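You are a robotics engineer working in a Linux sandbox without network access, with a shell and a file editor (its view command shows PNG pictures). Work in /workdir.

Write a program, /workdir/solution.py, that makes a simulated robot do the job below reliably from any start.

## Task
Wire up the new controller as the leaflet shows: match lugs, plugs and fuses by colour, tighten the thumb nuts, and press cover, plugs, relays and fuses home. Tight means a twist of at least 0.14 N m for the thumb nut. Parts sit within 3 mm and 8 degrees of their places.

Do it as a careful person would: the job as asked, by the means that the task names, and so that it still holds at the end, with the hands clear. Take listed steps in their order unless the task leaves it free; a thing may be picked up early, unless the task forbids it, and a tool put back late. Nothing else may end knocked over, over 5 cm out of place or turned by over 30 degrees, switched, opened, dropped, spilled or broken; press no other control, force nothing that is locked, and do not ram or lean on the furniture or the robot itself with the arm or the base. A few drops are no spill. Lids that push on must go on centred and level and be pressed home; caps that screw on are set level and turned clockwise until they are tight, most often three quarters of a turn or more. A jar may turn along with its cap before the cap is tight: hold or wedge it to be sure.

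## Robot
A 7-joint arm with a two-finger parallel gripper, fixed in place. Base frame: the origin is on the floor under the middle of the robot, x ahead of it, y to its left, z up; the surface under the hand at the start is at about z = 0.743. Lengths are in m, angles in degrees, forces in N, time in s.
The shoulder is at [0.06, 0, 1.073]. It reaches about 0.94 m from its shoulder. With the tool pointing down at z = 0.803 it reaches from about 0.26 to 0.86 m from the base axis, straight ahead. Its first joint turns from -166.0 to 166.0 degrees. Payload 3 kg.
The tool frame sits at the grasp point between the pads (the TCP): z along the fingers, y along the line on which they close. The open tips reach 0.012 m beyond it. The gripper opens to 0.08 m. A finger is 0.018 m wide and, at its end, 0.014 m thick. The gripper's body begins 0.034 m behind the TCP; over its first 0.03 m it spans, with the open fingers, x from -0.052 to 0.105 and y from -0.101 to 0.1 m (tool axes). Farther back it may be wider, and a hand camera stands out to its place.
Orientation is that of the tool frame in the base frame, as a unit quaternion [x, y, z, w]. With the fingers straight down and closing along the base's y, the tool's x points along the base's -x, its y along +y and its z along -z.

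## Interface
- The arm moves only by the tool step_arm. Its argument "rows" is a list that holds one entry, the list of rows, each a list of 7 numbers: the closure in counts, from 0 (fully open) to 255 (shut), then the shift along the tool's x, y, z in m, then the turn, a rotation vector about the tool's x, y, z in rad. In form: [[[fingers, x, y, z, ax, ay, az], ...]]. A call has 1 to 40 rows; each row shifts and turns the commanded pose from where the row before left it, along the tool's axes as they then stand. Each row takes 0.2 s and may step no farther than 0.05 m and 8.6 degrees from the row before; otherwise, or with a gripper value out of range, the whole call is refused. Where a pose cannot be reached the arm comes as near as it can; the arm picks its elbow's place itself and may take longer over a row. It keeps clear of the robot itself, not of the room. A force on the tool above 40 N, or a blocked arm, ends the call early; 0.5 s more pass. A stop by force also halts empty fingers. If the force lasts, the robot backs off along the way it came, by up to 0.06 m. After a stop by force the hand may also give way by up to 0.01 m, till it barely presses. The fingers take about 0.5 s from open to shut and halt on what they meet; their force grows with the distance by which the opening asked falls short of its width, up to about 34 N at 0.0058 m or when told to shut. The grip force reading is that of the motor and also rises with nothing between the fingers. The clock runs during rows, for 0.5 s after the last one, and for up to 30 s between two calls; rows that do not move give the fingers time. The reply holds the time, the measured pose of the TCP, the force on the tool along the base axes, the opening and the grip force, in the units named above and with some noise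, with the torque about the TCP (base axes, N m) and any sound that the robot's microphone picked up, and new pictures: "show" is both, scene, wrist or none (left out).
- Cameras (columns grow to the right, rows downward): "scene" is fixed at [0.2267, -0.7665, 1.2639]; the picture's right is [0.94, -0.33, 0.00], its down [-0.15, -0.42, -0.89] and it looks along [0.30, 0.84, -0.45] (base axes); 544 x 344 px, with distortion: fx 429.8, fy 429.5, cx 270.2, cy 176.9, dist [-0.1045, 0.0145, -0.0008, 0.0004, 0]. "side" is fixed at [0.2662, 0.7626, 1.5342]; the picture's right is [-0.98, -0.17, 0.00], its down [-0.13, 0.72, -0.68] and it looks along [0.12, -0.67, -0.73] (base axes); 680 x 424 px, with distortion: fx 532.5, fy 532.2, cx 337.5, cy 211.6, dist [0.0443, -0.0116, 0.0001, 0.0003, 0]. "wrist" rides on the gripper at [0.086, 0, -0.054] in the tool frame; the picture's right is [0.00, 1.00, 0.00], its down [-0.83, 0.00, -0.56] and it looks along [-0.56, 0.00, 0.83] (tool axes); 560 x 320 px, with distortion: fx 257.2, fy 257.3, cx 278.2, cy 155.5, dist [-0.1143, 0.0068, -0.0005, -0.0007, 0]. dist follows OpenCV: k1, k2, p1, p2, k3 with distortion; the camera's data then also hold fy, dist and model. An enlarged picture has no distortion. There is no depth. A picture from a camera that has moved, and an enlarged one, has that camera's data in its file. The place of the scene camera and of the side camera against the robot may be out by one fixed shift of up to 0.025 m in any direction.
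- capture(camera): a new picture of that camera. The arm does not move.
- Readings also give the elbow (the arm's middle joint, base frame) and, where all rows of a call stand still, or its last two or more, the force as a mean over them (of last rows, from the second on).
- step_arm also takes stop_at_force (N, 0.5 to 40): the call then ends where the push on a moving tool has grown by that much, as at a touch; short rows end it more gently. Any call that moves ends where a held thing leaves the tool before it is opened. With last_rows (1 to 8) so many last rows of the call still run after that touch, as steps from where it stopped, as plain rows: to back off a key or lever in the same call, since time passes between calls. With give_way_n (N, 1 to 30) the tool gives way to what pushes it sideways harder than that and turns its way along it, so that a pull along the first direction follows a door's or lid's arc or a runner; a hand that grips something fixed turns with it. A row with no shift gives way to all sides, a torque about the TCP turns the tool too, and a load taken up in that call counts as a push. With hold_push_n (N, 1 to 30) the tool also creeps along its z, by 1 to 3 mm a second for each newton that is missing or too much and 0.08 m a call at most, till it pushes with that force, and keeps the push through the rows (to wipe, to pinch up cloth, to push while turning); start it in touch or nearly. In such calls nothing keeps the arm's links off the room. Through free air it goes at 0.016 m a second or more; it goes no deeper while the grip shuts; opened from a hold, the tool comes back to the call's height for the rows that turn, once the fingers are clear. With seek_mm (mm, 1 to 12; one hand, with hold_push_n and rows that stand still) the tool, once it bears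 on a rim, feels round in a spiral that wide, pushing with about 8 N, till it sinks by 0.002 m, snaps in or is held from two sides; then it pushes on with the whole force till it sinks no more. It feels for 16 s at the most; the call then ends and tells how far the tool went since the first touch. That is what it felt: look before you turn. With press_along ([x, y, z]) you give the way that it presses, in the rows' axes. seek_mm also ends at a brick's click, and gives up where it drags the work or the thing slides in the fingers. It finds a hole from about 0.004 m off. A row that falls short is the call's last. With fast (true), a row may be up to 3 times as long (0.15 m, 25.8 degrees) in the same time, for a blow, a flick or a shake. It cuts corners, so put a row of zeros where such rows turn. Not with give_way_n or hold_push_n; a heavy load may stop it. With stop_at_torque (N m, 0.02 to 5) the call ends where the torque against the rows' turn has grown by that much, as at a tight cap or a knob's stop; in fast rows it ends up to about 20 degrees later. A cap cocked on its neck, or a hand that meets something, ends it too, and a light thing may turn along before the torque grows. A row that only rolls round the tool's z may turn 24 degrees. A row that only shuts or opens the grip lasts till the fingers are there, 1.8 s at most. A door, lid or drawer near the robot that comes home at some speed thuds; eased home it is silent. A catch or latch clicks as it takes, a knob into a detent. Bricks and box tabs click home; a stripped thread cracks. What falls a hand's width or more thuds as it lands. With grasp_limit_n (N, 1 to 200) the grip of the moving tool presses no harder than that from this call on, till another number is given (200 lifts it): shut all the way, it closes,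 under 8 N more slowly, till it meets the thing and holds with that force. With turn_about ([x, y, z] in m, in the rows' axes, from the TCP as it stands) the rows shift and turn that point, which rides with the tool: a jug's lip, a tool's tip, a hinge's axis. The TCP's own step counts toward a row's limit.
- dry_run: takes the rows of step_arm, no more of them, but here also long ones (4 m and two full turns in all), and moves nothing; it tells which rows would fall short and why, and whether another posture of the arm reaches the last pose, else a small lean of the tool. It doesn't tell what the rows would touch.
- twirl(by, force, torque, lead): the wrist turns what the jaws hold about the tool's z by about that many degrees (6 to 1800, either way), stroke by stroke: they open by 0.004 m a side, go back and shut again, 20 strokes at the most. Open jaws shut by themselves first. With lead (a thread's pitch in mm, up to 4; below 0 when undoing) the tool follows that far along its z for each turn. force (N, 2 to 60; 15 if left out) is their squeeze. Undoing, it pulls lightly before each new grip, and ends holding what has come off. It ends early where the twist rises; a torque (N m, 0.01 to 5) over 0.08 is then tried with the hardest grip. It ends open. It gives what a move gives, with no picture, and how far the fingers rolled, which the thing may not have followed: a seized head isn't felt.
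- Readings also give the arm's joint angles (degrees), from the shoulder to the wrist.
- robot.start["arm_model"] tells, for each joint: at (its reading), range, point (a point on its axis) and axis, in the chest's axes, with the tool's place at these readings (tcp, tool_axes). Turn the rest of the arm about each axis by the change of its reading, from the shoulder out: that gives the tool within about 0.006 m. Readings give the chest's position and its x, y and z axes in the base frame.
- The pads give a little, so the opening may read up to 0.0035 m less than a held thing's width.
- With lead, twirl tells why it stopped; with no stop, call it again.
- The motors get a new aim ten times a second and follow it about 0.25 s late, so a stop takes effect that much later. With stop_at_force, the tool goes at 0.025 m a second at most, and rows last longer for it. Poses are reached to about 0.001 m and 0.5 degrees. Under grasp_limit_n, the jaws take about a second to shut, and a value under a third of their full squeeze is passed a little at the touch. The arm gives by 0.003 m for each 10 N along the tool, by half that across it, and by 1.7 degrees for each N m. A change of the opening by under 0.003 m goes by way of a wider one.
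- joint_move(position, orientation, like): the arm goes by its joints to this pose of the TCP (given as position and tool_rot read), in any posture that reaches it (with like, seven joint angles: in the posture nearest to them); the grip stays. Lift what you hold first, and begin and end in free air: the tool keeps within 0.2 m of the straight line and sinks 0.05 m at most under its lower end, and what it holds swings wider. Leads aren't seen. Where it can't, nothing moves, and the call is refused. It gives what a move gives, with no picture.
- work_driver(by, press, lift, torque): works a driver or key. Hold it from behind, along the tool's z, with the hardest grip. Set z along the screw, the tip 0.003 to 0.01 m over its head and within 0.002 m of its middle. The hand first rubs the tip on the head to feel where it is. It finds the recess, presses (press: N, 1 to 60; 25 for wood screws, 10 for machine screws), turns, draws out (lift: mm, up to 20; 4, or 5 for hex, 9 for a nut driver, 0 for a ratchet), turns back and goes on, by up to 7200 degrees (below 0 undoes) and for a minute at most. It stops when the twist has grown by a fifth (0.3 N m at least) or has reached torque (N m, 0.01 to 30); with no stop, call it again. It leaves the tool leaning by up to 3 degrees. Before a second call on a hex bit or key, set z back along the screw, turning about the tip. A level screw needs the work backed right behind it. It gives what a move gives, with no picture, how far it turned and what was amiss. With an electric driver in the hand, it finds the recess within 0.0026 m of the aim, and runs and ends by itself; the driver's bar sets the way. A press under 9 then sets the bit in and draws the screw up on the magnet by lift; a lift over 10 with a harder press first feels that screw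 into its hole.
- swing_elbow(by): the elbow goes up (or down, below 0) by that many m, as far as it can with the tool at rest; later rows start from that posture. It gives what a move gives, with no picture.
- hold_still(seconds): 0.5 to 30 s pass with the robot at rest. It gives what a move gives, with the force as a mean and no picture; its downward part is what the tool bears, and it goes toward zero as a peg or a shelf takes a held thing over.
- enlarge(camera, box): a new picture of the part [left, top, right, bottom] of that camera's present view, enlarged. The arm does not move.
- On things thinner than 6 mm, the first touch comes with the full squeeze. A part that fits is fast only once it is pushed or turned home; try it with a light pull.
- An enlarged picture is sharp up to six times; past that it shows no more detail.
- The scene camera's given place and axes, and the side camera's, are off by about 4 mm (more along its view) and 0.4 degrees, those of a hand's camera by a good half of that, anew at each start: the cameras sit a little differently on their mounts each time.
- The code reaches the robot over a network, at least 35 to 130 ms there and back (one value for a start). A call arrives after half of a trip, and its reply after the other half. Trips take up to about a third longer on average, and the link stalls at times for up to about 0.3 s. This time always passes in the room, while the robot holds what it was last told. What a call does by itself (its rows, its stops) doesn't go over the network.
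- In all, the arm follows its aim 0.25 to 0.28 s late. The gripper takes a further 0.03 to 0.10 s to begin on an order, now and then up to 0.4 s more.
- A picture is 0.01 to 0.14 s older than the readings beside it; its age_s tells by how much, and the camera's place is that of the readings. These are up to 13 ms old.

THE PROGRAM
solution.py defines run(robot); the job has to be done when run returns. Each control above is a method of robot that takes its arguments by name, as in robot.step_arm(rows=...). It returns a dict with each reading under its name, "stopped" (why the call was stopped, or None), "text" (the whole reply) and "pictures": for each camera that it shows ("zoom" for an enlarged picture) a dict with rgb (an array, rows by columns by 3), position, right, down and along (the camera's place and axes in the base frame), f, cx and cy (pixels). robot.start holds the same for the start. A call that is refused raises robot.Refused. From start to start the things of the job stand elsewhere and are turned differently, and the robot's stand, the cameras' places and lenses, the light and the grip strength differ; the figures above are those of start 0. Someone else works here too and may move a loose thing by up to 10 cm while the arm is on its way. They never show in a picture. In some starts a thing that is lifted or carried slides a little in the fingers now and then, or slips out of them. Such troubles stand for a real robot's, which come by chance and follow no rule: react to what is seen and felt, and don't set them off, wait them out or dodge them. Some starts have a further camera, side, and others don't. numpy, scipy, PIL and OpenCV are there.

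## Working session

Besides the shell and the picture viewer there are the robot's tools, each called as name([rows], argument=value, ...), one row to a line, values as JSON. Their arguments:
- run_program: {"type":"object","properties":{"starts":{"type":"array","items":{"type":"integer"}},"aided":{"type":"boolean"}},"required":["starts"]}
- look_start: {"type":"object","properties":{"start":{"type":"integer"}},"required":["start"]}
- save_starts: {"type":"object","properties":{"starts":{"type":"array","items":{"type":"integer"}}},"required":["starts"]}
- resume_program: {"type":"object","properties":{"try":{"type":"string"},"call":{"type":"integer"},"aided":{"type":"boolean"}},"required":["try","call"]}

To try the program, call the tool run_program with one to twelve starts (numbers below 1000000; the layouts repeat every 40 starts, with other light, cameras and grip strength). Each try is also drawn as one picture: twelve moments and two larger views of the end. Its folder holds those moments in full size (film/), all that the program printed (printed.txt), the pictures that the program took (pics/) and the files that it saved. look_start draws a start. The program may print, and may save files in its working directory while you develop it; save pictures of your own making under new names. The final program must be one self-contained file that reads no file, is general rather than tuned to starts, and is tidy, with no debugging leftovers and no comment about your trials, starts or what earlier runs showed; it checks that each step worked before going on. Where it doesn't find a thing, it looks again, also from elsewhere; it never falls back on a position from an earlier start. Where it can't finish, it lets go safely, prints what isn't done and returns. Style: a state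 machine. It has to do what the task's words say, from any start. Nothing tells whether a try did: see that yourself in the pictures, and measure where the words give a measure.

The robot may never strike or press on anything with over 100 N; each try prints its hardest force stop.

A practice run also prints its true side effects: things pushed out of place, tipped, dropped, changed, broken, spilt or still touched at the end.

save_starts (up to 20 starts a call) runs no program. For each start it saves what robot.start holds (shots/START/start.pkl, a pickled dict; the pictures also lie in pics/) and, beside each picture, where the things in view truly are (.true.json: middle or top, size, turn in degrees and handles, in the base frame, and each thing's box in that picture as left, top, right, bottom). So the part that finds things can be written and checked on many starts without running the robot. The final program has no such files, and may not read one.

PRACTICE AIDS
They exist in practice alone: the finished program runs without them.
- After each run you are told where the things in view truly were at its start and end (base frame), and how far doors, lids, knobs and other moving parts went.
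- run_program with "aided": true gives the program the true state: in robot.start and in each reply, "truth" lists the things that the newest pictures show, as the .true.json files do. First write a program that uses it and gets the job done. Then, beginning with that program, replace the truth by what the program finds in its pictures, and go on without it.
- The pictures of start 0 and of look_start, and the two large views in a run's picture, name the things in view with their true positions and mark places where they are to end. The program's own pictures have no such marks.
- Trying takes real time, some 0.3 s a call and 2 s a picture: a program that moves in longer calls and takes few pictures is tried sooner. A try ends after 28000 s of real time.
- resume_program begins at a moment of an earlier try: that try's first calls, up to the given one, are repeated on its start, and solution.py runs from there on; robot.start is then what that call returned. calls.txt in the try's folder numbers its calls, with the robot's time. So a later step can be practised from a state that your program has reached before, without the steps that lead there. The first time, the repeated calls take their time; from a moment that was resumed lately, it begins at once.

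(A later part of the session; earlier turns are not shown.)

```bash
cd /workdir && cat src/30_arm.py src/40_site.py
```

```text
# --------------------------------------------------------------------------- the arm

class Setback(Exception):
    """A step did not work out; the state machine decides what follows."""


def hand_pose(position, yaw, lean=0.0):
    """Fingers down, the camera on the side opposite to the heading `yaw`; a lean lifts the camera."""
    return shift(position) @ turn(Z, yaw) @ turn(Y, lean) @ DOWN


def lifted(pose, by):
    return shift(0, 0, by) @ pose


def at_least(pose, height):
    return lifted(pose, max(0.0, height - pose[2, 3]))


class Linkage:
    """The arm's joints, to tell beforehand how comfortably a pose is reached."""

    def __init__(self, start):
        model = start["arm_model"]
        axes, tool = np.array(start["chest axes"]), np.array(model["tool_axes"])
        chest = frame(1000 * np.array(start["chest position"]), axes[0], axes[2])
        self.points = apply(chest, 1000 * np.array(model["point"]))
        self.axes = unit(np.array(model["axis"]) @ chest[:3, :3].T)
        self.tool = chest @ frame(1000 * np.array(model["tcp"]), tool[0], tool[2])
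        self.rest, self.limits = np.array(model["at"]), np.array(model["range"])

    def forward(self, joints):
        turns = Rotation.from_rotvec(self.axes * np.radians(joints - self.rest)[:, None]).as_matrix()
        rotation, offset, points, axes = np.eye(3), np.zeros(3), [], []
        for point, axis, step in zip(self.points, self.axes, turns):
            points.append(rotation @ point + offset)
            axes.append(rotation @ axis)
            rotation = rotation @ step
            offset = points[-1] - rotation @ point
        tip = rotation @ self.tool[:3, 3] + offset
        return tip, rotation @ self.tool[:3, :3], np.hstack([np.cross(axes, tip - points) / 300, axes]).T

    def margin(self, pose, roll):
        """Degrees left to the nearest joint limit at this pose in the base frame; below 0 if out of reach."""
        joints = np.array([heading(pose[:3, 3]), 25.0, 0.0, 115.0, 0.0, 45.0, -roll])
        for _ in range(25):
            tip, rotation, slope = self.forward(joints)
            room = np.minimum(joints - self.limits[:, 0], self.limits[:, 1] - joints)
            error = np.r_[(pose[:3, 3] - tip) / 300, Rotation.from_matrix(pose[:3, :3] @ rotation.T).as_rotvec()]
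            if norm(error) < 0.002:
                return float(min(room.min(), joints[3] - 24, 80 - abs(joints[4]), 60 - abs(joints[2])))
            freedom = np.array([1, 1, 0.3, 1, 1, np.clip(room[5] / 30, 0.1, 1), 1])
            slope = slope * freedom
            step = np.degrees(freedom * (slope.T @ np.linalg.solve(slope @ slope.T + 1e-3 * np.eye(6), error)))
            joints += step * min(1.0, 20 / np.abs(step).max())
        return -90.0


class Arm:
    """Moves the hand and takes its pictures, in the board frame."""

    TRAVEL_HEIGHT = 95.0
    ROW_UNITS = np.repeat([0.001, np.pi / 180], 3)

    def __init__(self, robot):
        self.robot = robot
        self.mount = Mount()
        self.linkage = Linkage(robot.start)
        self.reply = robot.start
        self.opening = 80.0
        self.squeeze = None
        self.base_aim = self.base_pose
        self.lens = robot.start["pictures"]["wrist"]
        self.camera_offsets = [self.camera_offset(View(self.lens, self.mount))]

    # ---- readings

    @property
    def base_pose(self):
        pose = shift(1000 * np.array(self.reply["position"]))
        pose[:3, :3] = Rotation.from_quat(self.reply["tool_rot"]).as_matrix()
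        return pose

    @property
    def pose(self):
        return self.mount.to_work @ self.base_pose

    @property
    def aim(self):
        return self.mount.to_work @ self.base_aim

    @property
    def width(self):
        return 1000 * self.reply["width"]

    @property
    def force(self):
        return self.mount.to_work[:3, :3] @ self.reply["wrist_force"]

    @property
    def torque(self):
        return self.mount.to_work[:3, :3] @ self.reply["torque"]

    def bearing(self, point):
        """The heading from the robot to the point."""
        return heading(np.asarray(point)[:2] - self.mount.to_work[:2, 3])

    def attitude(self, pose):
        """The pose's lean, as a rotation vector, and its yaw, counted the way that the wrist can go."""
        lean = unit(np.cross(-Z, pose[:3, 2])) * angle_between(-Z, pose[:3, 2])
        middle = self.bearing(pose[:3, 3]) - self.linkage.limits[6].mean()
        return lean, middle + wrap(heading(-(turn(lean, -1) @ pose)[:3, 0]) - middle)

    def margin(self, pose):
        roll = self.attitude(pose)[1] - self.bearing(pose[:3, 3])
        return self.linkage.margin(inverse(self.mount.to_work) @ pose, roll)

    # ---- moves

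    def take_reply(self, reply, aim=None):
        self.reply = reply
        self.base_aim = self.base_pose if aim is None or reply["stopped"] else inverse(self.mount.to_work) @ aim
        return reply["stopped"]

    def follow(self, *poses, step=48.0, sweep=8.4, opening=None, squeeze=None, **options):
        """Goes through the poses in straight lines. Gives the reason if the robot stopped early."""
        if opening is not None:
            self.opening = float(np.clip(opening, 0, 80))
        if squeeze is not None and squeeze != self.squeeze:
            self.squeeze = options["grasp_limit_n"] = squeeze
        closure = round(255 * (1 - self.opening / 80))
        path, rows = [self.aim], []
        for begin, end in zip((self.aim, *poses), poses):
            distance, angle = gap(begin, end)
            count = int(np.ceil(max(distance / step, angle / sweep, 1)))
            for i in range(count):
                change = untwist(inverse(path[-1]) @ blend(begin, end, (i + 1) / count))
                row = np.round(change * self.ROW_UNITS, 4)
                rows.append([closure, *row.tolist()])
                path.append(path[-1] @ twist(row / self.ROW_UNITS))
        drifts = "hold_push_n" in options or "give_way_n" in options
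        for first in range(0, len(rows), 40):
            part = rows[first:first + 40]
            if self.take_reply(self.robot.step_arm(rows=[part], **options), None if drifts else path[first + len(part)]):
                break
        return self.reply["stopped"]

    def move(self, *poses, **options):
        stopped = self.follow(*poses, **options)
        if stopped:
            raise Setback(stopped)

    def stay(self, rows=1, **options):
        return self.follow(*[self.aim] * rows, **options)

    def touch(self, target, force, step=2.5):
        """Goes slowly towards the target. Tells whether it met something on the way."""
        return bool(self.follow(target, step=step, stop_at_force=force))

    def let_go(self, slack, rise=30):
        self.stay(opening=self.width + slack)
        self.move(lifted(self.aim, rise), step=10)

    def travel(self, target, height=TRAVEL_HEIGHT, **options):
        """Goes up, across and down to the target, turning the wrist the way that its range allows."""
        begin, end = at_least(self.aim, height), at_least(target, height)
        (lean0, yaw0), (lean1, yaw1) = self.attitude(begin), self.attitude(end)
        count = int(np.ceil(max(gap(begin, end)[0] / (0.98 * options.get("step", 48.0)), 1,
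                                np.hypot(yaw1 - yaw0, norm(lean1 - lean0)) / (0.9 * options.get("sweep", 8.4)))))
        way = [placed(turn(lean0 + s * (lean1 - lean0), 1) @ hand_pose(0 * Z, yaw0 + s * (yaw1 - yaw0)),
                      begin[:3, 3] + s * (end[:3, 3] - begin[:3, 3])) for s in np.arange(1, count + 1) / count]
        rise = [begin] if gap(self.aim, begin)[0] > 1 else []
        sink = [target] if gap(end, target)[0] > 0.01 else []
        self.move(*rise, *way, *sink, target, **options)
        distance, angle = gap(self.pose, target)
        if distance > 6 or angle > 3:
            self.base_aim = self.base_pose
            raise Setback("the arm fell short of its goal")

    def settle(self, target, step=8):
        """Goes to the target, then takes out most of what is left between it and the measured pose."""
        self.move(target, step=step)
        for _ in range(2):
            distance, angle = gap(self.pose, target)
            if distance < 0.9 and angle < 0.8:
                return
            self.base_aim = blend(self.base_aim, self.base_pose, 0.9 if distance > 2 else 0.6)
            self.move(target)

    def seek(self, direction, force, radius=3):
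        """Presses along the direction, feeling round for the way in. Tells whether a snap was heard."""
        along = np.round(direction @ self.aim[:3, :3], 4).tolist()
        self.stay(8, hold_push_n=force, seek_mm=radius, press_along=along)
        return "snap" in str(self.reply.get("heard"))

    def roll_to(self, yaw, **options):
        """Turns the hand quickly about its own axis. Gives the reason if the robot stopped early."""
        by = self.attitude(self.aim)[1] - yaw
        steps = np.linspace(0, by, int(abs(by) / 23.5) + 2)[1:]
        return self.follow(*[self.aim @ turn(Z, angle) for angle in steps], sweep=23.9, **options)

    # ---- pictures

    def camera_offset(self, view):
        """How far the hand's place by the picture's data lies from its place by the last reading."""
        return (view.given @ inverse(CAMERA) - self.base_pose)[:3, 3]

    def viewpoint(self, point, yaw, lean, distance):
        """The hand's pose from which the camera sees the point, clear of the fingers."""
        pose = hand_pose(0 * Z, yaw, lean)
        return placed(pose, point - apply(pose @ CAMERA, distance * unit([0, -0.15, 1])))

    def outlook(self, point, yaw, lean, distance):
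        """The viewpoint within reach that is most like the one asked for."""
        turned = wrap(self.bearing(point) - yaw)
        for less, share in sorted(itertools.product((0, 13, 26, 40, 55, -15, -30), (0, 0.3, 0.6, 1)),
                                  key=lambda change: abs(change[0]) + 45 * change[1]):
            pose = self.viewpoint(point, yaw + share * turned, lean - less, distance)
            if self.margin(at_least(pose, self.TRAVEL_HEIGHT)) > 3:
                return pose
        raise Setback("no view of the place is within reach")

    def look(self, point, field, exact=True):
        """An enlarged picture, about `field` wide at the point. An exact one is taken with the arm at rest."""
        local = apply(inverse(self.pose @ CAMERA), point)
        flat = local[:2] / max(local[2], 1.0)
        k1 = 0.0 if self.lens.get("dist") is None else self.lens["dist"][0]
        middle = self.lens["f"] * flat * (1 + k1 * min(flat @ flat, 1.5)) + (self.lens["cx"], self.lens["cy"])
        size = np.array(self.lens["rgb"].shape[1::-1])
        half = size / 2 * np.clip(self.lens["f"] * field / norm(local) / size[0], 1 / 6, 1)
        middle = np.clip(middle, half, size - half)
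        cut = np.rint(np.r_[middle - half, middle + half]).astype(int).tolist()
        restless = False
        for _ in range(3):
            if exact and restless:
                self.stay()
            picture = self.robot.enlarge(camera="wrist", box=cut)["pictures"]["zoom"]
            view = View(picture, self.mount, fingers_at(self.pose, self.width))
            offset = self.camera_offset(view)
            usual = np.median(self.camera_offsets, axis=0)
            self.camera_offsets.append(offset)
            restless = norm(offset - usual) > 0.6
            if not (exact and restless):
                break
        view.given[:3, 3] -= usual if restless else (usual + offset) / 2
        return view
# --------------------------------------------------------------------------- finding the board

def spot_board(view, middle, reach):
    """The board's rough pose in the base frame, and the share of its landmarks that agree."""
    plan = Plan((middle[0], middle[1], SURFACE_HEIGHT + 16), reach, 4.0)
    pose, share = plan.match(view, LANDMARKS, np.arange(0, 360, 2.5))[0]
    return lifted(pose, -16), share


def rough_board_poses(arm):
    """Guesses at the board's pose: from the fixed cameras, then from the hand looking around."""
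    for name, picture in arm.robot.start["pictures"].items():
        if name != "wrist":
            view = View(picture, Mount())
            view.mount.cast = grey_balance(view.rgb)
            yield spot_board(view, (0, 0), 1000)
    for bearing in (0, 45, 90, 0, -45, -90):
        arm.mount.to_work = shift(0, 0, -SURFACE_HEIGHT)
        spot = apply(turn(Z, bearing), (450, 0, 0))
        arm.travel(arm.viewpoint(spot, bearing, 25, 460), height=300)
        view = arm.look(spot, 1100, exact=False)
        arm.mount.to_work = np.eye(4)
        arm.mount.cast = grey_balance(view.rgb)
        yield spot_board(view, spot, 600)


def register_board(matches, mount, spread):
    """Fits the board's pose and the camera's mount to the board's edges as matched in several views."""
    to_work, error, scale = mount.to_work, untwist(mount.error), mount.scale

    def errors(change):
        mount.to_work = twist([*change[:3], 0, 0, change[3]]) @ to_work
        mount.error, mount.scale = twist(error + change[4:10]), scale + change[10] / 100
        return np.concatenate([m.errors(np.eye(4)) for m in matches])

    def prior(change):
        return np.r_[(error + change[4:10]) / (1.0, 1.0, 1.5, 0.1, 0.1, 0.1), (100 * (scale - 1) + change[10]) / 0.1]

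    errors(robust_step(errors, 11, np.concatenate([m.weight for m in matches]), spread, prior))


def match_board(view):
    """The board's edges in one view, found without trusting the camera's place to better than a few millimetres."""
    pose = likeliest(BOARD, slides(view, 7), view)
    pose, _ = fit(BOARD, pose, [view], (4, 4, 4, 0.3, 0.3, 1), (3.0, 2.0, 1.4, 1.0, 0.7))
    match = EdgeMatch(view, BOARD, pose, 2.5)
    match.weight *= np.abs(match.errors(pose)) < 1.2
    return match


def locate_board(arm, rough):
    """Looks at the board from several sides and sets the board frame. Tells whether the views agree."""
    mount = arm.mount
    mount.to_work, mount.error, mount.scale = inverse(rough), np.eye(4), 1.0
    middle = np.array([0.0, -80.0, 15.0])
    outlook = arm.viewpoint(middle, 0, 30, 340)
    arm.travel(outlook, height=max(outlook[2, 3], arm.pose[2, 3]))
    wide = arm.look(middle, 520)
    mount.cast, mount.to_work = grey_balance(wide.rgb), np.eye(4)
    better, share = spot_board(wide, rough[:2, 3], 400)
    mount.to_work = inverse(better if share > 0.65 else rough)
    if share <= 0.65:
        return False
    matches = [match_board(wide)]
    for point, yaw, lean, distance, field in (((10, 0, 15), 0, 45, 220, 260), ((12, 95, 20), -75, 0, 160, 140),
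                                              ((5, -190, 20), 0, -8, 180, 190), ((5, -200, 20), 90, 0, 160, 160),
                                              ((12, 95, 20), 105, 30, 170, 140)):
        register_board(matches, mount, 5.0)
        pose = arm.viewpoint(np.array(point, float), yaw, lean, distance)
        if arm.margin(pose) > 3:
            arm.travel(pose, height=80)
            matches.append(match_board(arm.look(point, field)))
    register_board(matches, mount, 5.0)
    for reach in (3, 2, 2):
        matches = [EdgeMatch(m.view, BOARD, np.eye(4), reach) for m in matches]
        register_board(matches, mount, 0.5)
    agreed = sum(agreement([m], np.eye(4), 0.3) > 0.4 for m in matches)
    return agreed >= max(4, len(matches) - 1)
```

```bash
cd /workdir && cat src/42_terrain.py src/45_plan.py
```

```text
# --------------------------------------------------------------------------- what stands on the bench

def disc(diameter):
    return cv2.getStructuringElement(cv2.MORPH_ELLIPSE, (diameter, diameter))


class Terrain:
    """Heights over the bench on a millimetre grid: the bare ground, what is fixed, and loose things as last seen."""

    CORNER = np.array([-260, -520])
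    SIZE = np.array([780, 1200])

    def __init__(self):
        self.ground = np.full(self.SIZE[::-1], TABLE, np.float32)
        self.stamp(self.ground, PLATE)
        self.fixed = self.ground.copy()
        self.stamp(self.fixed, BOARD)
        self.stamp(self.fixed, LEAFLET)
        self.built_on = self.fixed > self.ground
        self.stamp(self.fixed, TRAY)
        self.loose = self.ground.copy()
        self.felt = self.ground.copy()
        self.seen = np.zeros(self.ground.shape, bool)
        self.x, self.y = np.meshgrid(*[c + np.arange(n, dtype=np.float32) for c, n in zip(self.CORNER, self.SIZE)])

    def cells(self, points):
        return np.clip(np.rint(np.asarray(points)[..., :2] - self.CORNER), 0, self.SIZE - 1).astype(np.int32)

    def read(self, layer, points):
        cells = self.cells(points)
        return layer[cells[..., 1], cells[..., 0]]

    def stamp(self, layer, shape, pose=np.eye(4)):
        for solid in shape.solids:
            corners = apply(pose, solid.corners)
            inside = cv2.fillConvexPoly(np.zeros(layer.shape, np.uint8), cv2.convexHull(self.cells(corners)), 1) > 0
            layer[inside] = np.maximum(layer[inside], corners[:, 2].max())

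    def install(self, shape, pose):
        before = self.fixed.copy()
        self.stamp(self.fixed, shape, pose)
        self.built_on |= self.fixed > before

    def is_open(self, points):
        """Whether a loose part can lie there."""
        return ~self.read(self.built_on, points) & (np.asarray(points)[..., 0] > BENCH_FRONT - 8)

    def heights_in(self, view, shape, pose):
        """The heights of the loose things in one view, told by their width; infinite where it shows nothing."""
        def pixels(above):
            return view.project(np.dstack([self.x, self.y, self.fixed + above]))

        others = np.ones(view.rgb.shape[:2], np.uint8)
        for solid in shape.solids if shape else []:
            cv2.fillConvexPoly(others, cv2.convexHull(np.rint(view.project(apply(pose, solid.corners))).astype(np.int32)), 0)
        for solid in BOARD.solids:
            if view.shows(solid.corners, -200).all():
                cv2.fillConvexPoly(others, cv2.convexHull(np.rint(view.project(solid.corners)).astype(np.int32)), 0)
        others = cv2.erode(others, disc(2 * int(1 + 1.5 * view.f / view.eye[2]) + 1))
        black = body_map(view, "black", True) * others
        coloured = np.max([colour_map(view, colour) for colour in HUES], axis=0) * others
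        bench = (np.abs(self.y - BENCH_SEAM) > 9) & (self.x > BENCH_FRONT)
        height = np.zeros(self.ground.shape, np.float32)
        for tall, black_width, coloured_width in ((4.6, 3, 3), (11, 8, 7), (21, 15, 27), (30, 22, 60)):
            low, high = pixels(0.3 * tall), pixels(0.85 * tall)
            for image, width, where in ((black, black_width, bench), (coloured, coloured_width, True)):
                mask = (np.minimum(view.sample(low, image), view.sample(high, image)) > 0.58) & where
                height[cv2.morphologyEx(mask.astype(np.uint8), cv2.MORPH_OPEN, disc(width)) > 0] = tall
        height[(height > 10) & (self.fixed > 10)] = 29
        height[self.built_on] = 0
        flat = pixels(0)
        shown = ((flat >= 0) & (flat < np.minimum(view.size, view.centre + (9 * view.f, 0.22 * view.f)))).all(axis=2)
        return np.where(shown, height, np.inf)

    def survey(self, views, shape=None, pose=None):
        """Notes the loose things that the views show, all but the given one."""
        height = np.min([self.heights_in(view, shape, pose) for view in views], axis=0)
        shown = np.isfinite(height)
        self.loose[shown] = (self.fixed + height)[shown]
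        self.seen |= shown

    def relief(self, margin):
        """All heights, each spread sideways by the margin."""
        return cv2.dilate(np.maximum.reduce([self.fixed, self.loose, self.felt]), disc(2 * margin + 1))

    def intrusion(self, relief, hands, openings):
        """How far each of the hand's poses would have to rise to be clear of the relief."""
        points = HAND_POINTS @ hands[:, :3, :3].transpose(0, 2, 1) + hands[:, None, :3, 3]
        points += HAND_SIDES[:, None] * (np.reshape(openings, (-1, 1)) / 2 * hands[:, :3, 1])[:, None]
        return (self.read(relief, points) - points[..., 2]).max(axis=1)

    def free_spots(self, count):
        """Places on the bare ground with much room around them."""
        level = cv2.dilate(self.ground, disc(57)) == cv2.erode(self.ground, disc(57))
        level &= (self.x > BENCH_FRONT + 45) & (self.y < BENCH_SEAM - 40) & (cv2.erode(self.seen.astype(np.uint8), disc(61)) > 0)
        room = cv2.distanceTransform((self.relief(0) < self.ground + 3).astype(np.uint8), cv2.DIST_L2, 5)
        merit = np.where(level & (room > 38), np.minimum(room, 90) - 0.1 * np.abs(self.x) + 100, 0).astype(np.float32)
        spots = []
        while len(spots) < count and merit.max() > 0:
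            row, column = np.unravel_index(merit.argmax(), merit.shape)
            spots.append(np.array([self.x[row, column], self.y[row, column], self.ground[row, column]], float))
            cv2.circle(merit, (int(column), int(row)), 70, 0.0, -1)
        return spots
# --------------------------------------------------------------------------- choosing a grip

class Grip:
    """A way to take a part: the hand's pose, its opening, and where the part will then sit in the hand."""

    def __init__(self, hand, held, width, opening, cost):
        self.hand, self.held, self.width, self.opening, self.cost = hand, held, width, opening, cost


def grip_frames(axis, angles, pads):
    """Hand poses in a part's frame that close along the axis, with the pads' middle at each of the points."""
    first = -Z if abs(axis[2]) < 0.5 else Y
    frames = [frame(0 * Z, np.cross(axis, along), along) for along in (apply(turn(axis, a), first) for a in angles)]
    return np.array([shift(pad) @ pose @ shift(0, 0, -3) for pose in frames for pad in pads])


def lean_of(hands):
    return np.degrees(np.arccos(np.clip(-hands[..., 2, 2], -1, 1)))


class Planner:
    """Finds a grip that is clear of everything and within reach, where the part lies and where it is to go."""

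    LEAST_PAD_AREA = 28.0

    def __init__(self, arm, terrain, part):
        self.arm, self.terrain, self.part = arm, terrain, part
        self.near, self.wide = terrain.relief(1), terrain.relief(3)
        self.known = {}

    def reaches(self, hand):
        key = tuple(np.rint(hand[:3] * (20, 20, 20, 0.04)).ravel())
            self.known[key] = self.arm.margin(hand) > 3 and self.arm.margin(lifted(hand, 60)) > 1

    def grips(self, pose):
        """All ways to take the part at this pose, the best first."""
        found = []
        for twin in self.part.symmetries:
            for frames, width, extra in self.part.grip_sets:
                found += self.grips_of_set(pose @ twin, frames, width, extra)
        return sorted(found, key=lambda grip: grip.cost)

    def grips_of_set(self, pose, frames, width, extra):
        across = (pose @ frames[0])[:3, 1]
        slope = 90 - angle_between(across, Z)
        askew = slope - np.clip(slope, -self.part.most_roll, self.part.most_roll)
        if abs(askew) > 36:
            return []
        aligned = placed(turn(unit(np.cross(across, Z)), -askew) @ pose, pose[:3, 3])
        hands = aligned @ frames
        hands = hands[lean_of(hands) < 53]
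        if not len(hands):
            return []
        body = apply(pose, self.part.grip_points)
        spanned = max(width, np.ptp(body @ hands[0, :3, 1]))
        rise = np.maximum(0, self.terrain.intrusion(self.near, hands, spanned + 3) + 0.9)
        hands[:, 2, 3] += rise
        crowding = np.clip(self.terrain.intrusion(self.wide, hands, spanned + 9), 0, 10)
        local = (body - hands[:, None, :3, 3]) @ hands[:, :3, :3]
        share = ((np.abs(local[..., 0]) < 8.8) & (np.abs(local[..., 2] - 3) < 9.2)).mean(axis=1)
        extent = np.ptp(self.part.grip_points, axis=0)
        area = share * extent.prod() / (extent @ np.abs(frames[0, :3, 1]))
        cost = extra + 250 / (area + 1) + 0.3 * crowding + 0.15 * abs(askew) + 0.03 * lean_of(hands)
        for failed in self.part.failed_grips:
            cost += 4 * (np.abs(hands - failed)[:, :3] * (3, 3, 3, 0.1) < 1).all(axis=(1, 2))
        return [Grip(hands[i], inverse(hands[i]) @ aligned, width, spanned + (4 if crowding[i] > 0 else 9), cost[i])
                for i in np.flatnonzero(area > self.LEAST_PAD_AREA)]

    def route(self, grips, goals, most_lean):
        """The best of the grips and goals, as (cost, grip, goal), or None."""
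        options = []
        holds = np.array([inverse(grip.held) for grip in grips]).reshape(-1, 4, 4)
        widths = np.array([grip.width for grip in grips])
        for goal in goals:
            hands = goal @ holds
            index = np.flatnonzero((lean_of(hands) < most_lean) & (np.abs(hands[:, 2, 1]) < 0.2))
            index = index[self.terrain.intrusion(self.terrain.fixed, hands[index], widths[index] + 4) < -0.5]
            crowding = np.clip(self.terrain.intrusion(self.wide, hands[index], widths[index] + 4) + 2, 0, 12)
            options += [(grips[i].cost + 0.3 * c + 0.04 * lean_of(hands[i]), grips[i], goal) for i, c in zip(index, crowding)]
        for cost, grip, goal in sorted(options, key=lambda option: option[0]):
            if self.reaches(grip.hand) and self.reaches(goal @ inverse(grip.held)):
                return cost, grip, goal
        return None
```

```bash
cd /workdir && cat src/50_kinds.py src/60_job.py
```

```text
# --------------------------------------------------------------------------- the parts and how each goes in

def filling(x, y, z):
    return grid(*[np.linspace(*span(extent), 9) for extent in (x, y, z)])


class Part:
    """A loose part, what is known of it, and its place."""

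    lettered = False
    tumbles = False
    symmetries = [np.eye(4)]
    lookalikes = [np.eye(4)]
    most_roll = 0.0
    most_lean = 12.0
    squeeze = 200
    slack = (3, 3, 0.7, 4, 4, 8)
    field = 100.0
    survey_field = 420.0
    survey_lean = -3.0
    least_quality = 0.5
    carrying_height = 75.0
    way_in = (0, 0, 14)

    def __init__(self, name, colour, seat):
        self.name, self.colour, self.seat = name, colour, seat
        self.last_seen = None
        self.failed_grips = []
        self.setbacks = 0

    def middle(self, pose):
        return apply(pose, (self.shape.corners.min(axis=0) + self.shape.corners.max(axis=0)) / 2)

    def entry(self, goal):
        """The pose just before the part goes in."""
        return shift(self.way_in) @ goal

    def still_to_go(self, pose):
        return float((pose - self.seat)[:3, 3] @ unit(self.way_in))

    def depth_below_top(self, grip):
        """How far below the part's highest point the fingertips get."""
        return max(0.0, apply(grip.hand @ grip.held, self.shape.corners)[:, 2].max() - grip.hand[2, 3] + 15)

    def identify(self, arm, terrain, rough, wide):
        """The part's pose from a closer look at a sighting, or None if it is something else, and the views taken."""
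        view = arm.look(rough[:3, 3], 1.3 * self.field)
        fits = [fit(self.shape, rough @ twin, [view], self.slack, (3.0, 2.0, 1.4, 0.9, 0.6)) for twin in self.lookalikes]
        pose, quality = max(fits, key=lambda f: f[1])
        return pose if quality > self.least_quality else None, [view]

    def pose_in_hand(self, arm, held):
        """Where the part now sits between the fingers; it may have slid."""
        view = arm.look(self.middle(arm.pose @ held), self.field)
        pose, quality = fit(self.shape, arm.pose @ held, [view], (1, 0.3, 1, 1.5, 3, 1), pivot=arm.pose @ shift(0, 0, 6))
        return inverse(arm.pose) @ pose

    def install(self, arm, held):
        """Presses the part into its place until it snaps."""
        arm.settle(self.entry(self.seat) @ inverse(held))
        snapped = any(arm.seek(-unit(self.way_in), force) for force in (25, 30))
        if not snapped and self.still_to_go(arm.pose @ held) > 2.5:
            raise Setback("it does not go in")
        arm.let_go(6)

    def is_home(self, arm):
        point = self.middle(self.seat)
        arm.travel(arm.outlook(point, 0, -10, 150))
        return self.sits_home_in(arm.look(point, self.field))

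    def sits_home_in(self, view):
        screens = [(BOARD, np.eye(4))]
        poses = [shift(short * unit(self.way_in)) @ self.seat for short in np.arange(-2, 9, 0.5)]
        pose, quality = fit(self.shape, likeliest(self.shape, poses, view, screens), [view],
                            (*(0.3 + np.abs(unit(self.way_in))), 1, 1, 1), (1.0, 0.7, 0.5, 0.45), screens=screens)
        return quality > 0.45 and self.still_to_go(pose) < 2.2 and gap(pose, self.seat)[1] < 5


class Lug(Part):
    shape, blob, thickness = LUG, Shape([box(26, 10, 10)], spacing=3), 11.0
    rests = [shift(0, 0, 5.5)]
    lookalikes = [np.eye(4), turn(Z, 180)]
    haunts = [(150, 150), (260, 130)]
    grip_points = filling(24, 11, 8)
    grip_sets = [(grip_frames(side * Y, [0], [(-8.8, 0, 5.2)]), 11.2, 0.0 if side < 0 else 1.5) for side in (-1, 1)]
    field = 125.0
    way_in = (-0.5, 0, 12)

    def __init__(self, colour):
        self.stud = shift(0, STUDS[colour], RING_SEAT + 0.9)
        super().__init__(f"{colour} lug", colour, self.on_stud())

    def on_stud(self, yaw=0.0, rise=0.0, roll=0.0):
        return lifted(self.stud, rise) @ turn(Z, 180 + yaw) @ turn(X, roll) @ shift(-RING)

    def install(self, arm, held):
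        """Lowers the ring over the stud."""
        arm.settle(self.entry(self.seat) @ inverse(held))
        for _ in range(2):
            arm.seek(-Z, 5)
            if apply(arm.pose @ held, RING)[2] < RING_SEAT + 5:
                return arm.let_go(8)
        raise Setback("the ring does not go over the stud")

    def turned(self, arm, clamped):
        """By how much the lug is turned about its stud, or None if it is not seen on it."""
        point = apply(self.stud, (20, 0, 4))
        arm.travel(arm.outlook(point, 0, 12, 160), height=70)
        view = arm.look(point, self.field)
        screens = [(BOARD, np.eye(4))] + [(NUT, lifted(self.stud, 1))] * clamped
        ways = grid(np.arange(-30, 31), [0], [0]) if clamped else grid(np.arange(-30, 31), range(0, 9, 2), range(-30, 31, 15))
        guess = likeliest(SHANK, [self.on_stud(*way) for way in ways], view, screens)
        pose, quality = fit(SHANK, guess, [view], (0.7, 0.7, 0.3, 1, 1, 2) if clamped else (0.7, 0.7, 1, 6, 4, 2),
                            (1.4, 1.0, 0.7, 0.5, 0.45), pivot=self.stud, screens=screens)
        on_stud = quality > 0.45 and norm((apply(pose, RING) - self.stud[:3, 3])[:2]) < 2.5
        return heading(-pose[:3, 0]) if on_stud else None

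    def is_home(self, arm):
        return self.turned(arm, clamped=False) is not None

    def straighten(self, arm, turned):
        """Takes the end of the sleeve loosely between the fingers and pushes it sideways into line."""
        side, y = np.sign(turned), self.stud[1, 3]
        hand = hand_pose((42, y + 37 * np.tan(np.radians(turned)), 28), 0)
        arm.travel(lifted(hand, 14), height=70, opening=19)
        arm.touch(hand, 6)
        for _ in range(4):
            beyond = side * (arm.pose[1, 3] - y) + arm.width / 2 - 6.5
            if beyond < 0.8 or arm.touch(shift(0, -side * (beyond + 0.5), 0) @ arm.aim, 22):
                break
        arm.move(shift(0, 2 * side, 0) @ arm.pose, shift(0, 2 * side, 30) @ arm.pose, step=10)


class Nut(Part):
    shape, blob, thickness = NUT, Shape([Solid(np.vstack([circle(10.5, z, 12) for z in (6, 19.7)]))], spacing=5), 21.0
    rests = [np.eye(4)]
    symmetries = [turn(Z, angle) for angle in range(0, 360, 15)]
    haunts = [(-30, 200), (-30, -50)]
    grip_points = filling(14, 14, (6, 19.7))
    grip_sets = [(grip_frames(Y, [0], [(0, 0, 21.2)]), 20.6, 0.0)]
    slack = (3, 3, 1, 0.5, 0.5, 0.01)
    field = 80.0
    way_in = (0, 0, 10)

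    SNUG, TIGHT = 0.1, 0.22
    CLEAR, LIGHT_HOLD = 27.5, 18.5

    def __init__(self, lug):
        super().__init__(f"thumb nut on the {lug.colour} stud", "black", lifted(lug.stud, 0.9))
        self.lug = lug

    def hand(self, yaw):
        """Where the hand turns the nut, with the fingertips just above the towers."""
        return hand_pose((*self.seat[:2, 3], 43.8), yaw)

    def install(self, arm, held):
        """Screws the nut down, and straightens the lug under it."""
        if self.still_to_go(arm.pose @ held) > self.way_in[2]:
            hand = self.seat @ inverse(held)
            arm.settle(self.entry(hand))
            arm.touch(lifted(hand, 3), 6)
            arm.roll_to(arm.bearing(self.seat[:3, 3]) - 100, hold_push_n=4)
        self.run_down(arm)
        self.tighten(arm)
        for _ in range(3):
            turned = self.lug.turned(arm, clamped=True)
            if turned is None or abs(turned) < 4.5:
                break
            self.lug.straighten(arm, turned)
            arm.travel(lifted(self.hand(0), 12), height=56, opening=self.CLEAR)
            self.tighten(arm)

    def run_down(self, arm):
        """Spins the nut in long, light strokes until it is snug."""
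        ahead = arm.bearing(self.seat[:3, 3])
        arm.stay(opening=self.CLEAR)
        arm.settle(self.hand(arm.attitude(arm.pose)[1]))
        for _ in range(12):
            arm.roll_to(ahead + 192)
            arm.stay(opening=self.LIGHT_HOLD)
            if arm.width < self.LIGHT_HOLD + 0.6:
                raise Setback("it has come off the stud")
            snug = arm.roll_to(ahead - 100, stop_at_torque=self.SNUG)
            arm.stay(opening=self.CLEAR)
            if snug:
                return

    def tighten(self, arm):
        """Turns slowly with the hardest grip, until the twist is reached twice running."""
        for _ in range(4):
            arm.roll_to(arm.bearing(self.seat[:3, 3]) + 60)
            arm.settle(self.hand(arm.attitude(arm.pose)[1]))
            arm.stay(opening=0)
            tight = all("torque" in str(arm.follow(arm.aim @ turn(Z, by), sweep=3, stop_at_torque=self.TIGHT))
                        for by in (120, 15))
            arm.stay(opening=self.CLEAR)
            if tight:
                return arm.move(lifted(arm.aim, 20), step=10)
        raise Setback("it does not get tight")


class Cover(Part):
    shape, blob, thickness = COVER, Shape([box(242, 44, (-3, 0))], spacing=8), 44.0
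    rests = [shift(0, 0, 24)]
    symmetries = [np.eye(4), turn(Z, 180)]
    haunts = [(210, 360)]
    grip_points = filling(30, 44, (-17, 0))
    grip_sets = [(grip_frames(Y, [0], [(0, 0, -3)]), 44.0, 0.0)]
    slack = (4, 4, 1, 1, 1, 3)
    field = 330.0
    way_in = (0, 0, 12)

    def __init__(self):
        super().__init__("cover", "yellow", shift(0, 0, 45.6) @ turn(Z, 90))


class Plug(Part):
    shape, thickness = PLUG, 20.0
    blob = Shape([Solid(np.vstack([box(22, 20, 12).corners, box((9, 21), 15, 8).corners]))], spacing=4)
    rests = [shift(0, 0, 6.4)]
    lookalikes = [np.eye(4), shift(10, 0, 0) @ turn(Z, 180)]
    haunts = [(160, -200)]
    grip_points = filling(20, 20, 11)
    grip_sets = [(grip_frames(side * Y, [0], [(-1, 0, 4.5)]), 20.0, 0.0 if side < 0 else 1.5) for side in (-1, 1)]
    way_in = (13, 0, 0)

    def __init__(self, colour):
        super().__init__(f"{colour} plug", colour, shift(68.7, PLUG_SOCKETS[colour], 15.4) @ turn(Z, 180))
        self.survey_lean = 26.0 if colour == "white" else 10.0


class Relay(Part):
    shape, blob, thickness = RELAY, Shape([box(29, 29, 28.5)], spacing=6), 29.0
    lettered = tumbles = True
    rests = [shift(0, 0, z) for z in (14.5, 25, 30)]
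    haunts = [(0, 290)]

    def __init__(self, number):
        super().__init__(f"relay {number + 1}", "black", shift(RELAY_SOCKETS[number]) @ shift(0, 0, 14.8))


class Fuse(Part):
    shape, blob, thickness = FUSE, Shape([box(29, 8, 22)], spacing=4), 13.0
    lettered = tumbles = True
    rests = [shift(0, 0, 27), shift(0, 0, 4.5) @ turn(X, 90), shift(0, 0, 14) @ turn(X, 45), shift(0, 0, 14) @ turn(Y, 90)]
    haunts = [(0, 190)]

    def __init__(self, colour):
        super().__init__(f"{colour} fuse", colour, shift(FUSE_HOLDERS[colour]) @ shift(0, 0, 11.5) @ turn(Z, 90))
# --------------------------------------------------------------------------- the job

BENCH_TILES = [(x, y) for x in (-30, 130, 280) for y in (-260, -30, 200, 430)]


class Job:
    """The state machine. Each state is a method that does one step and gives the next state."""

    MOST_SETBACKS = 8

    def __init__(self, robot):
        self.arm = Arm(robot)
        self.terrain = Terrain()
        self.board_guesses = rough_board_poses(self.arm)
        lugs = [Lug(c) for c in STUDS]
        self.parts = (lugs + [Nut(lug) for lug in lugs] + [Cover()] + [Plug(c) for c in PLUG_SOCKETS]
                      + [Relay(n) for n in range(len(RELAY_SOCKETS))] + [Fuse(c) for c in FUSE_HOLDERS])
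        self.to_do = list(self.parts)
        self.part = self.pose = self.grip = self.goal = self.held = None
        self.candidates, self.views = iter(()), []

    # ---- states

    def find_board(self):
        for rough, share in self.board_guesses:
            if share > 0.6 and locate_board(self.arm, rough):
                return self.next_part
        return self.finish

    def next_part(self):
        if not self.to_do:
            return self.finish
        self.part = self.to_do[0]
        self.candidates = self.look_around()
        return self.search

    def search(self):
        """Looks closely at each thing that may be the part, until one is."""
        for rough, wide in self.candidates:
            try:
                self.pose, self.views = self.part.identify(self.arm, self.terrain, rough, wide)
            except Setback:
                continue
            if self.pose is not None:
                self.part.last_seen = self.pose[:2, 3]
                self.terrain.survey([wide, *self.views], self.part.shape, self.pose)
                return self.plan
        raise Setback("it is nowhere to be seen")

    def plan(self):
        planner = Planner(self.arm, self.terrain, self.part)
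        route = planner.route(planner.grips(self.pose), [self.part.seat], self.part.most_lean)
        if not route:
            raise Setback("there is no room to grip it")
        _, self.grip, self.goal = route
        return self.pick_up

    def pick_up(self):
        arm, part, grip = self.arm, self.part, self.grip
        arm.travel(lifted(grip.hand, 50), opening=grip.opening)
        view = arm.look(part.middle(self.pose), part.field)
        pose, quality = fit(part.shape, self.pose, [view], (1, 1, 0.5, 1, 1, 2))
        if quality < part.least_quality:
            raise Setback("it is no longer where it was seen")
        pose, _ = fit(part.shape, pose, [view, *self.views], part.slack, (0.9, 0.6, 0.45))
        hand = shift((pose - self.pose)[:3, 3]) @ grip.hand
        arm.settle(lifted(hand, part.depth_below_top(grip) + 4), step=12)
        if arm.touch(hand, 7):
            short = arm.pose[2, 3] - hand[2, 3]
            arm.move(lifted(arm.aim, 0.6))
            if short > 3:
                part.failed_grips.append(grip.hand)
                raise Setback("the fingers met something beside it")
        arm.stay(opening=0, squeeze=part.squeeze)
        self.held = inverse(arm.pose) @ hand @ grip.held
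        self.held[1, 3] = grip.held[1, 3]
        self.check_width()
        arm.move(lifted(arm.aim, 10), lifted(arm.aim, 45), step=12)
        return self.carry

    def carry(self):
        arm, part = self.arm, self.part
        self.check_width()
        arm.travel(lifted(part.entry(self.goal), 12) @ inverse(self.held), height=part.carrying_height, step=30)
        self.check_width()
        self.held = part.pose_in_hand(arm, self.held)
        return self.put_in

    def put_in(self):
        self.part.install(self.arm, self.held)
        self.held = None
        return self.check

    def check(self):
        if not self.part.is_home(self.arm):
            raise Setback("it does not sit in its place")
        self.terrain.install(self.part.shape, self.part.seat)
        self.to_do.remove(self.part)
        return self.next_part

    def recover(self):
        return self.finish

    def finish(self):
        return None

    # ---- helpers

    def look_around(self):
        """Rough poses of things that may be the part, each with its view: first where it is likeliest, then everywhere."""
        part = self.part
        likely = ([] if part.last_seen is None else [tuple(part.last_seen)]) + part.haunts
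        for spots, yaw, lean in ((likely, 0, part.survey_lean), (likely, 70, 10), (BENCH_TILES, 0, part.survey_lean)):
            for spot in spots:
                point = np.array([*spot, 5.0])
                try:
                    self.arm.travel(self.arm.outlook(point, yaw, lean, 320))
                except Setback:
                    continue
                view = self.arm.look(point, part.survey_field, exact=False)
                for pose, score in sightings(part, view, self.terrain)[:4]:
                    if score > 0.42:
                        yield pose, view

    def check_width(self):
        if not -3.6 < self.arm.width - self.grip.width < 1.6:
            raise Setback("the fingers do not hold it as planned")


def run(robot):
    job = Job(robot)
    state = job.find_board
    while state:
        try:
            state = state()
        except (Setback, robot.Refused) as trouble:
            print(f"{job.part.name if job.part else 'board'}: {trouble}")
            state = job.recover
```

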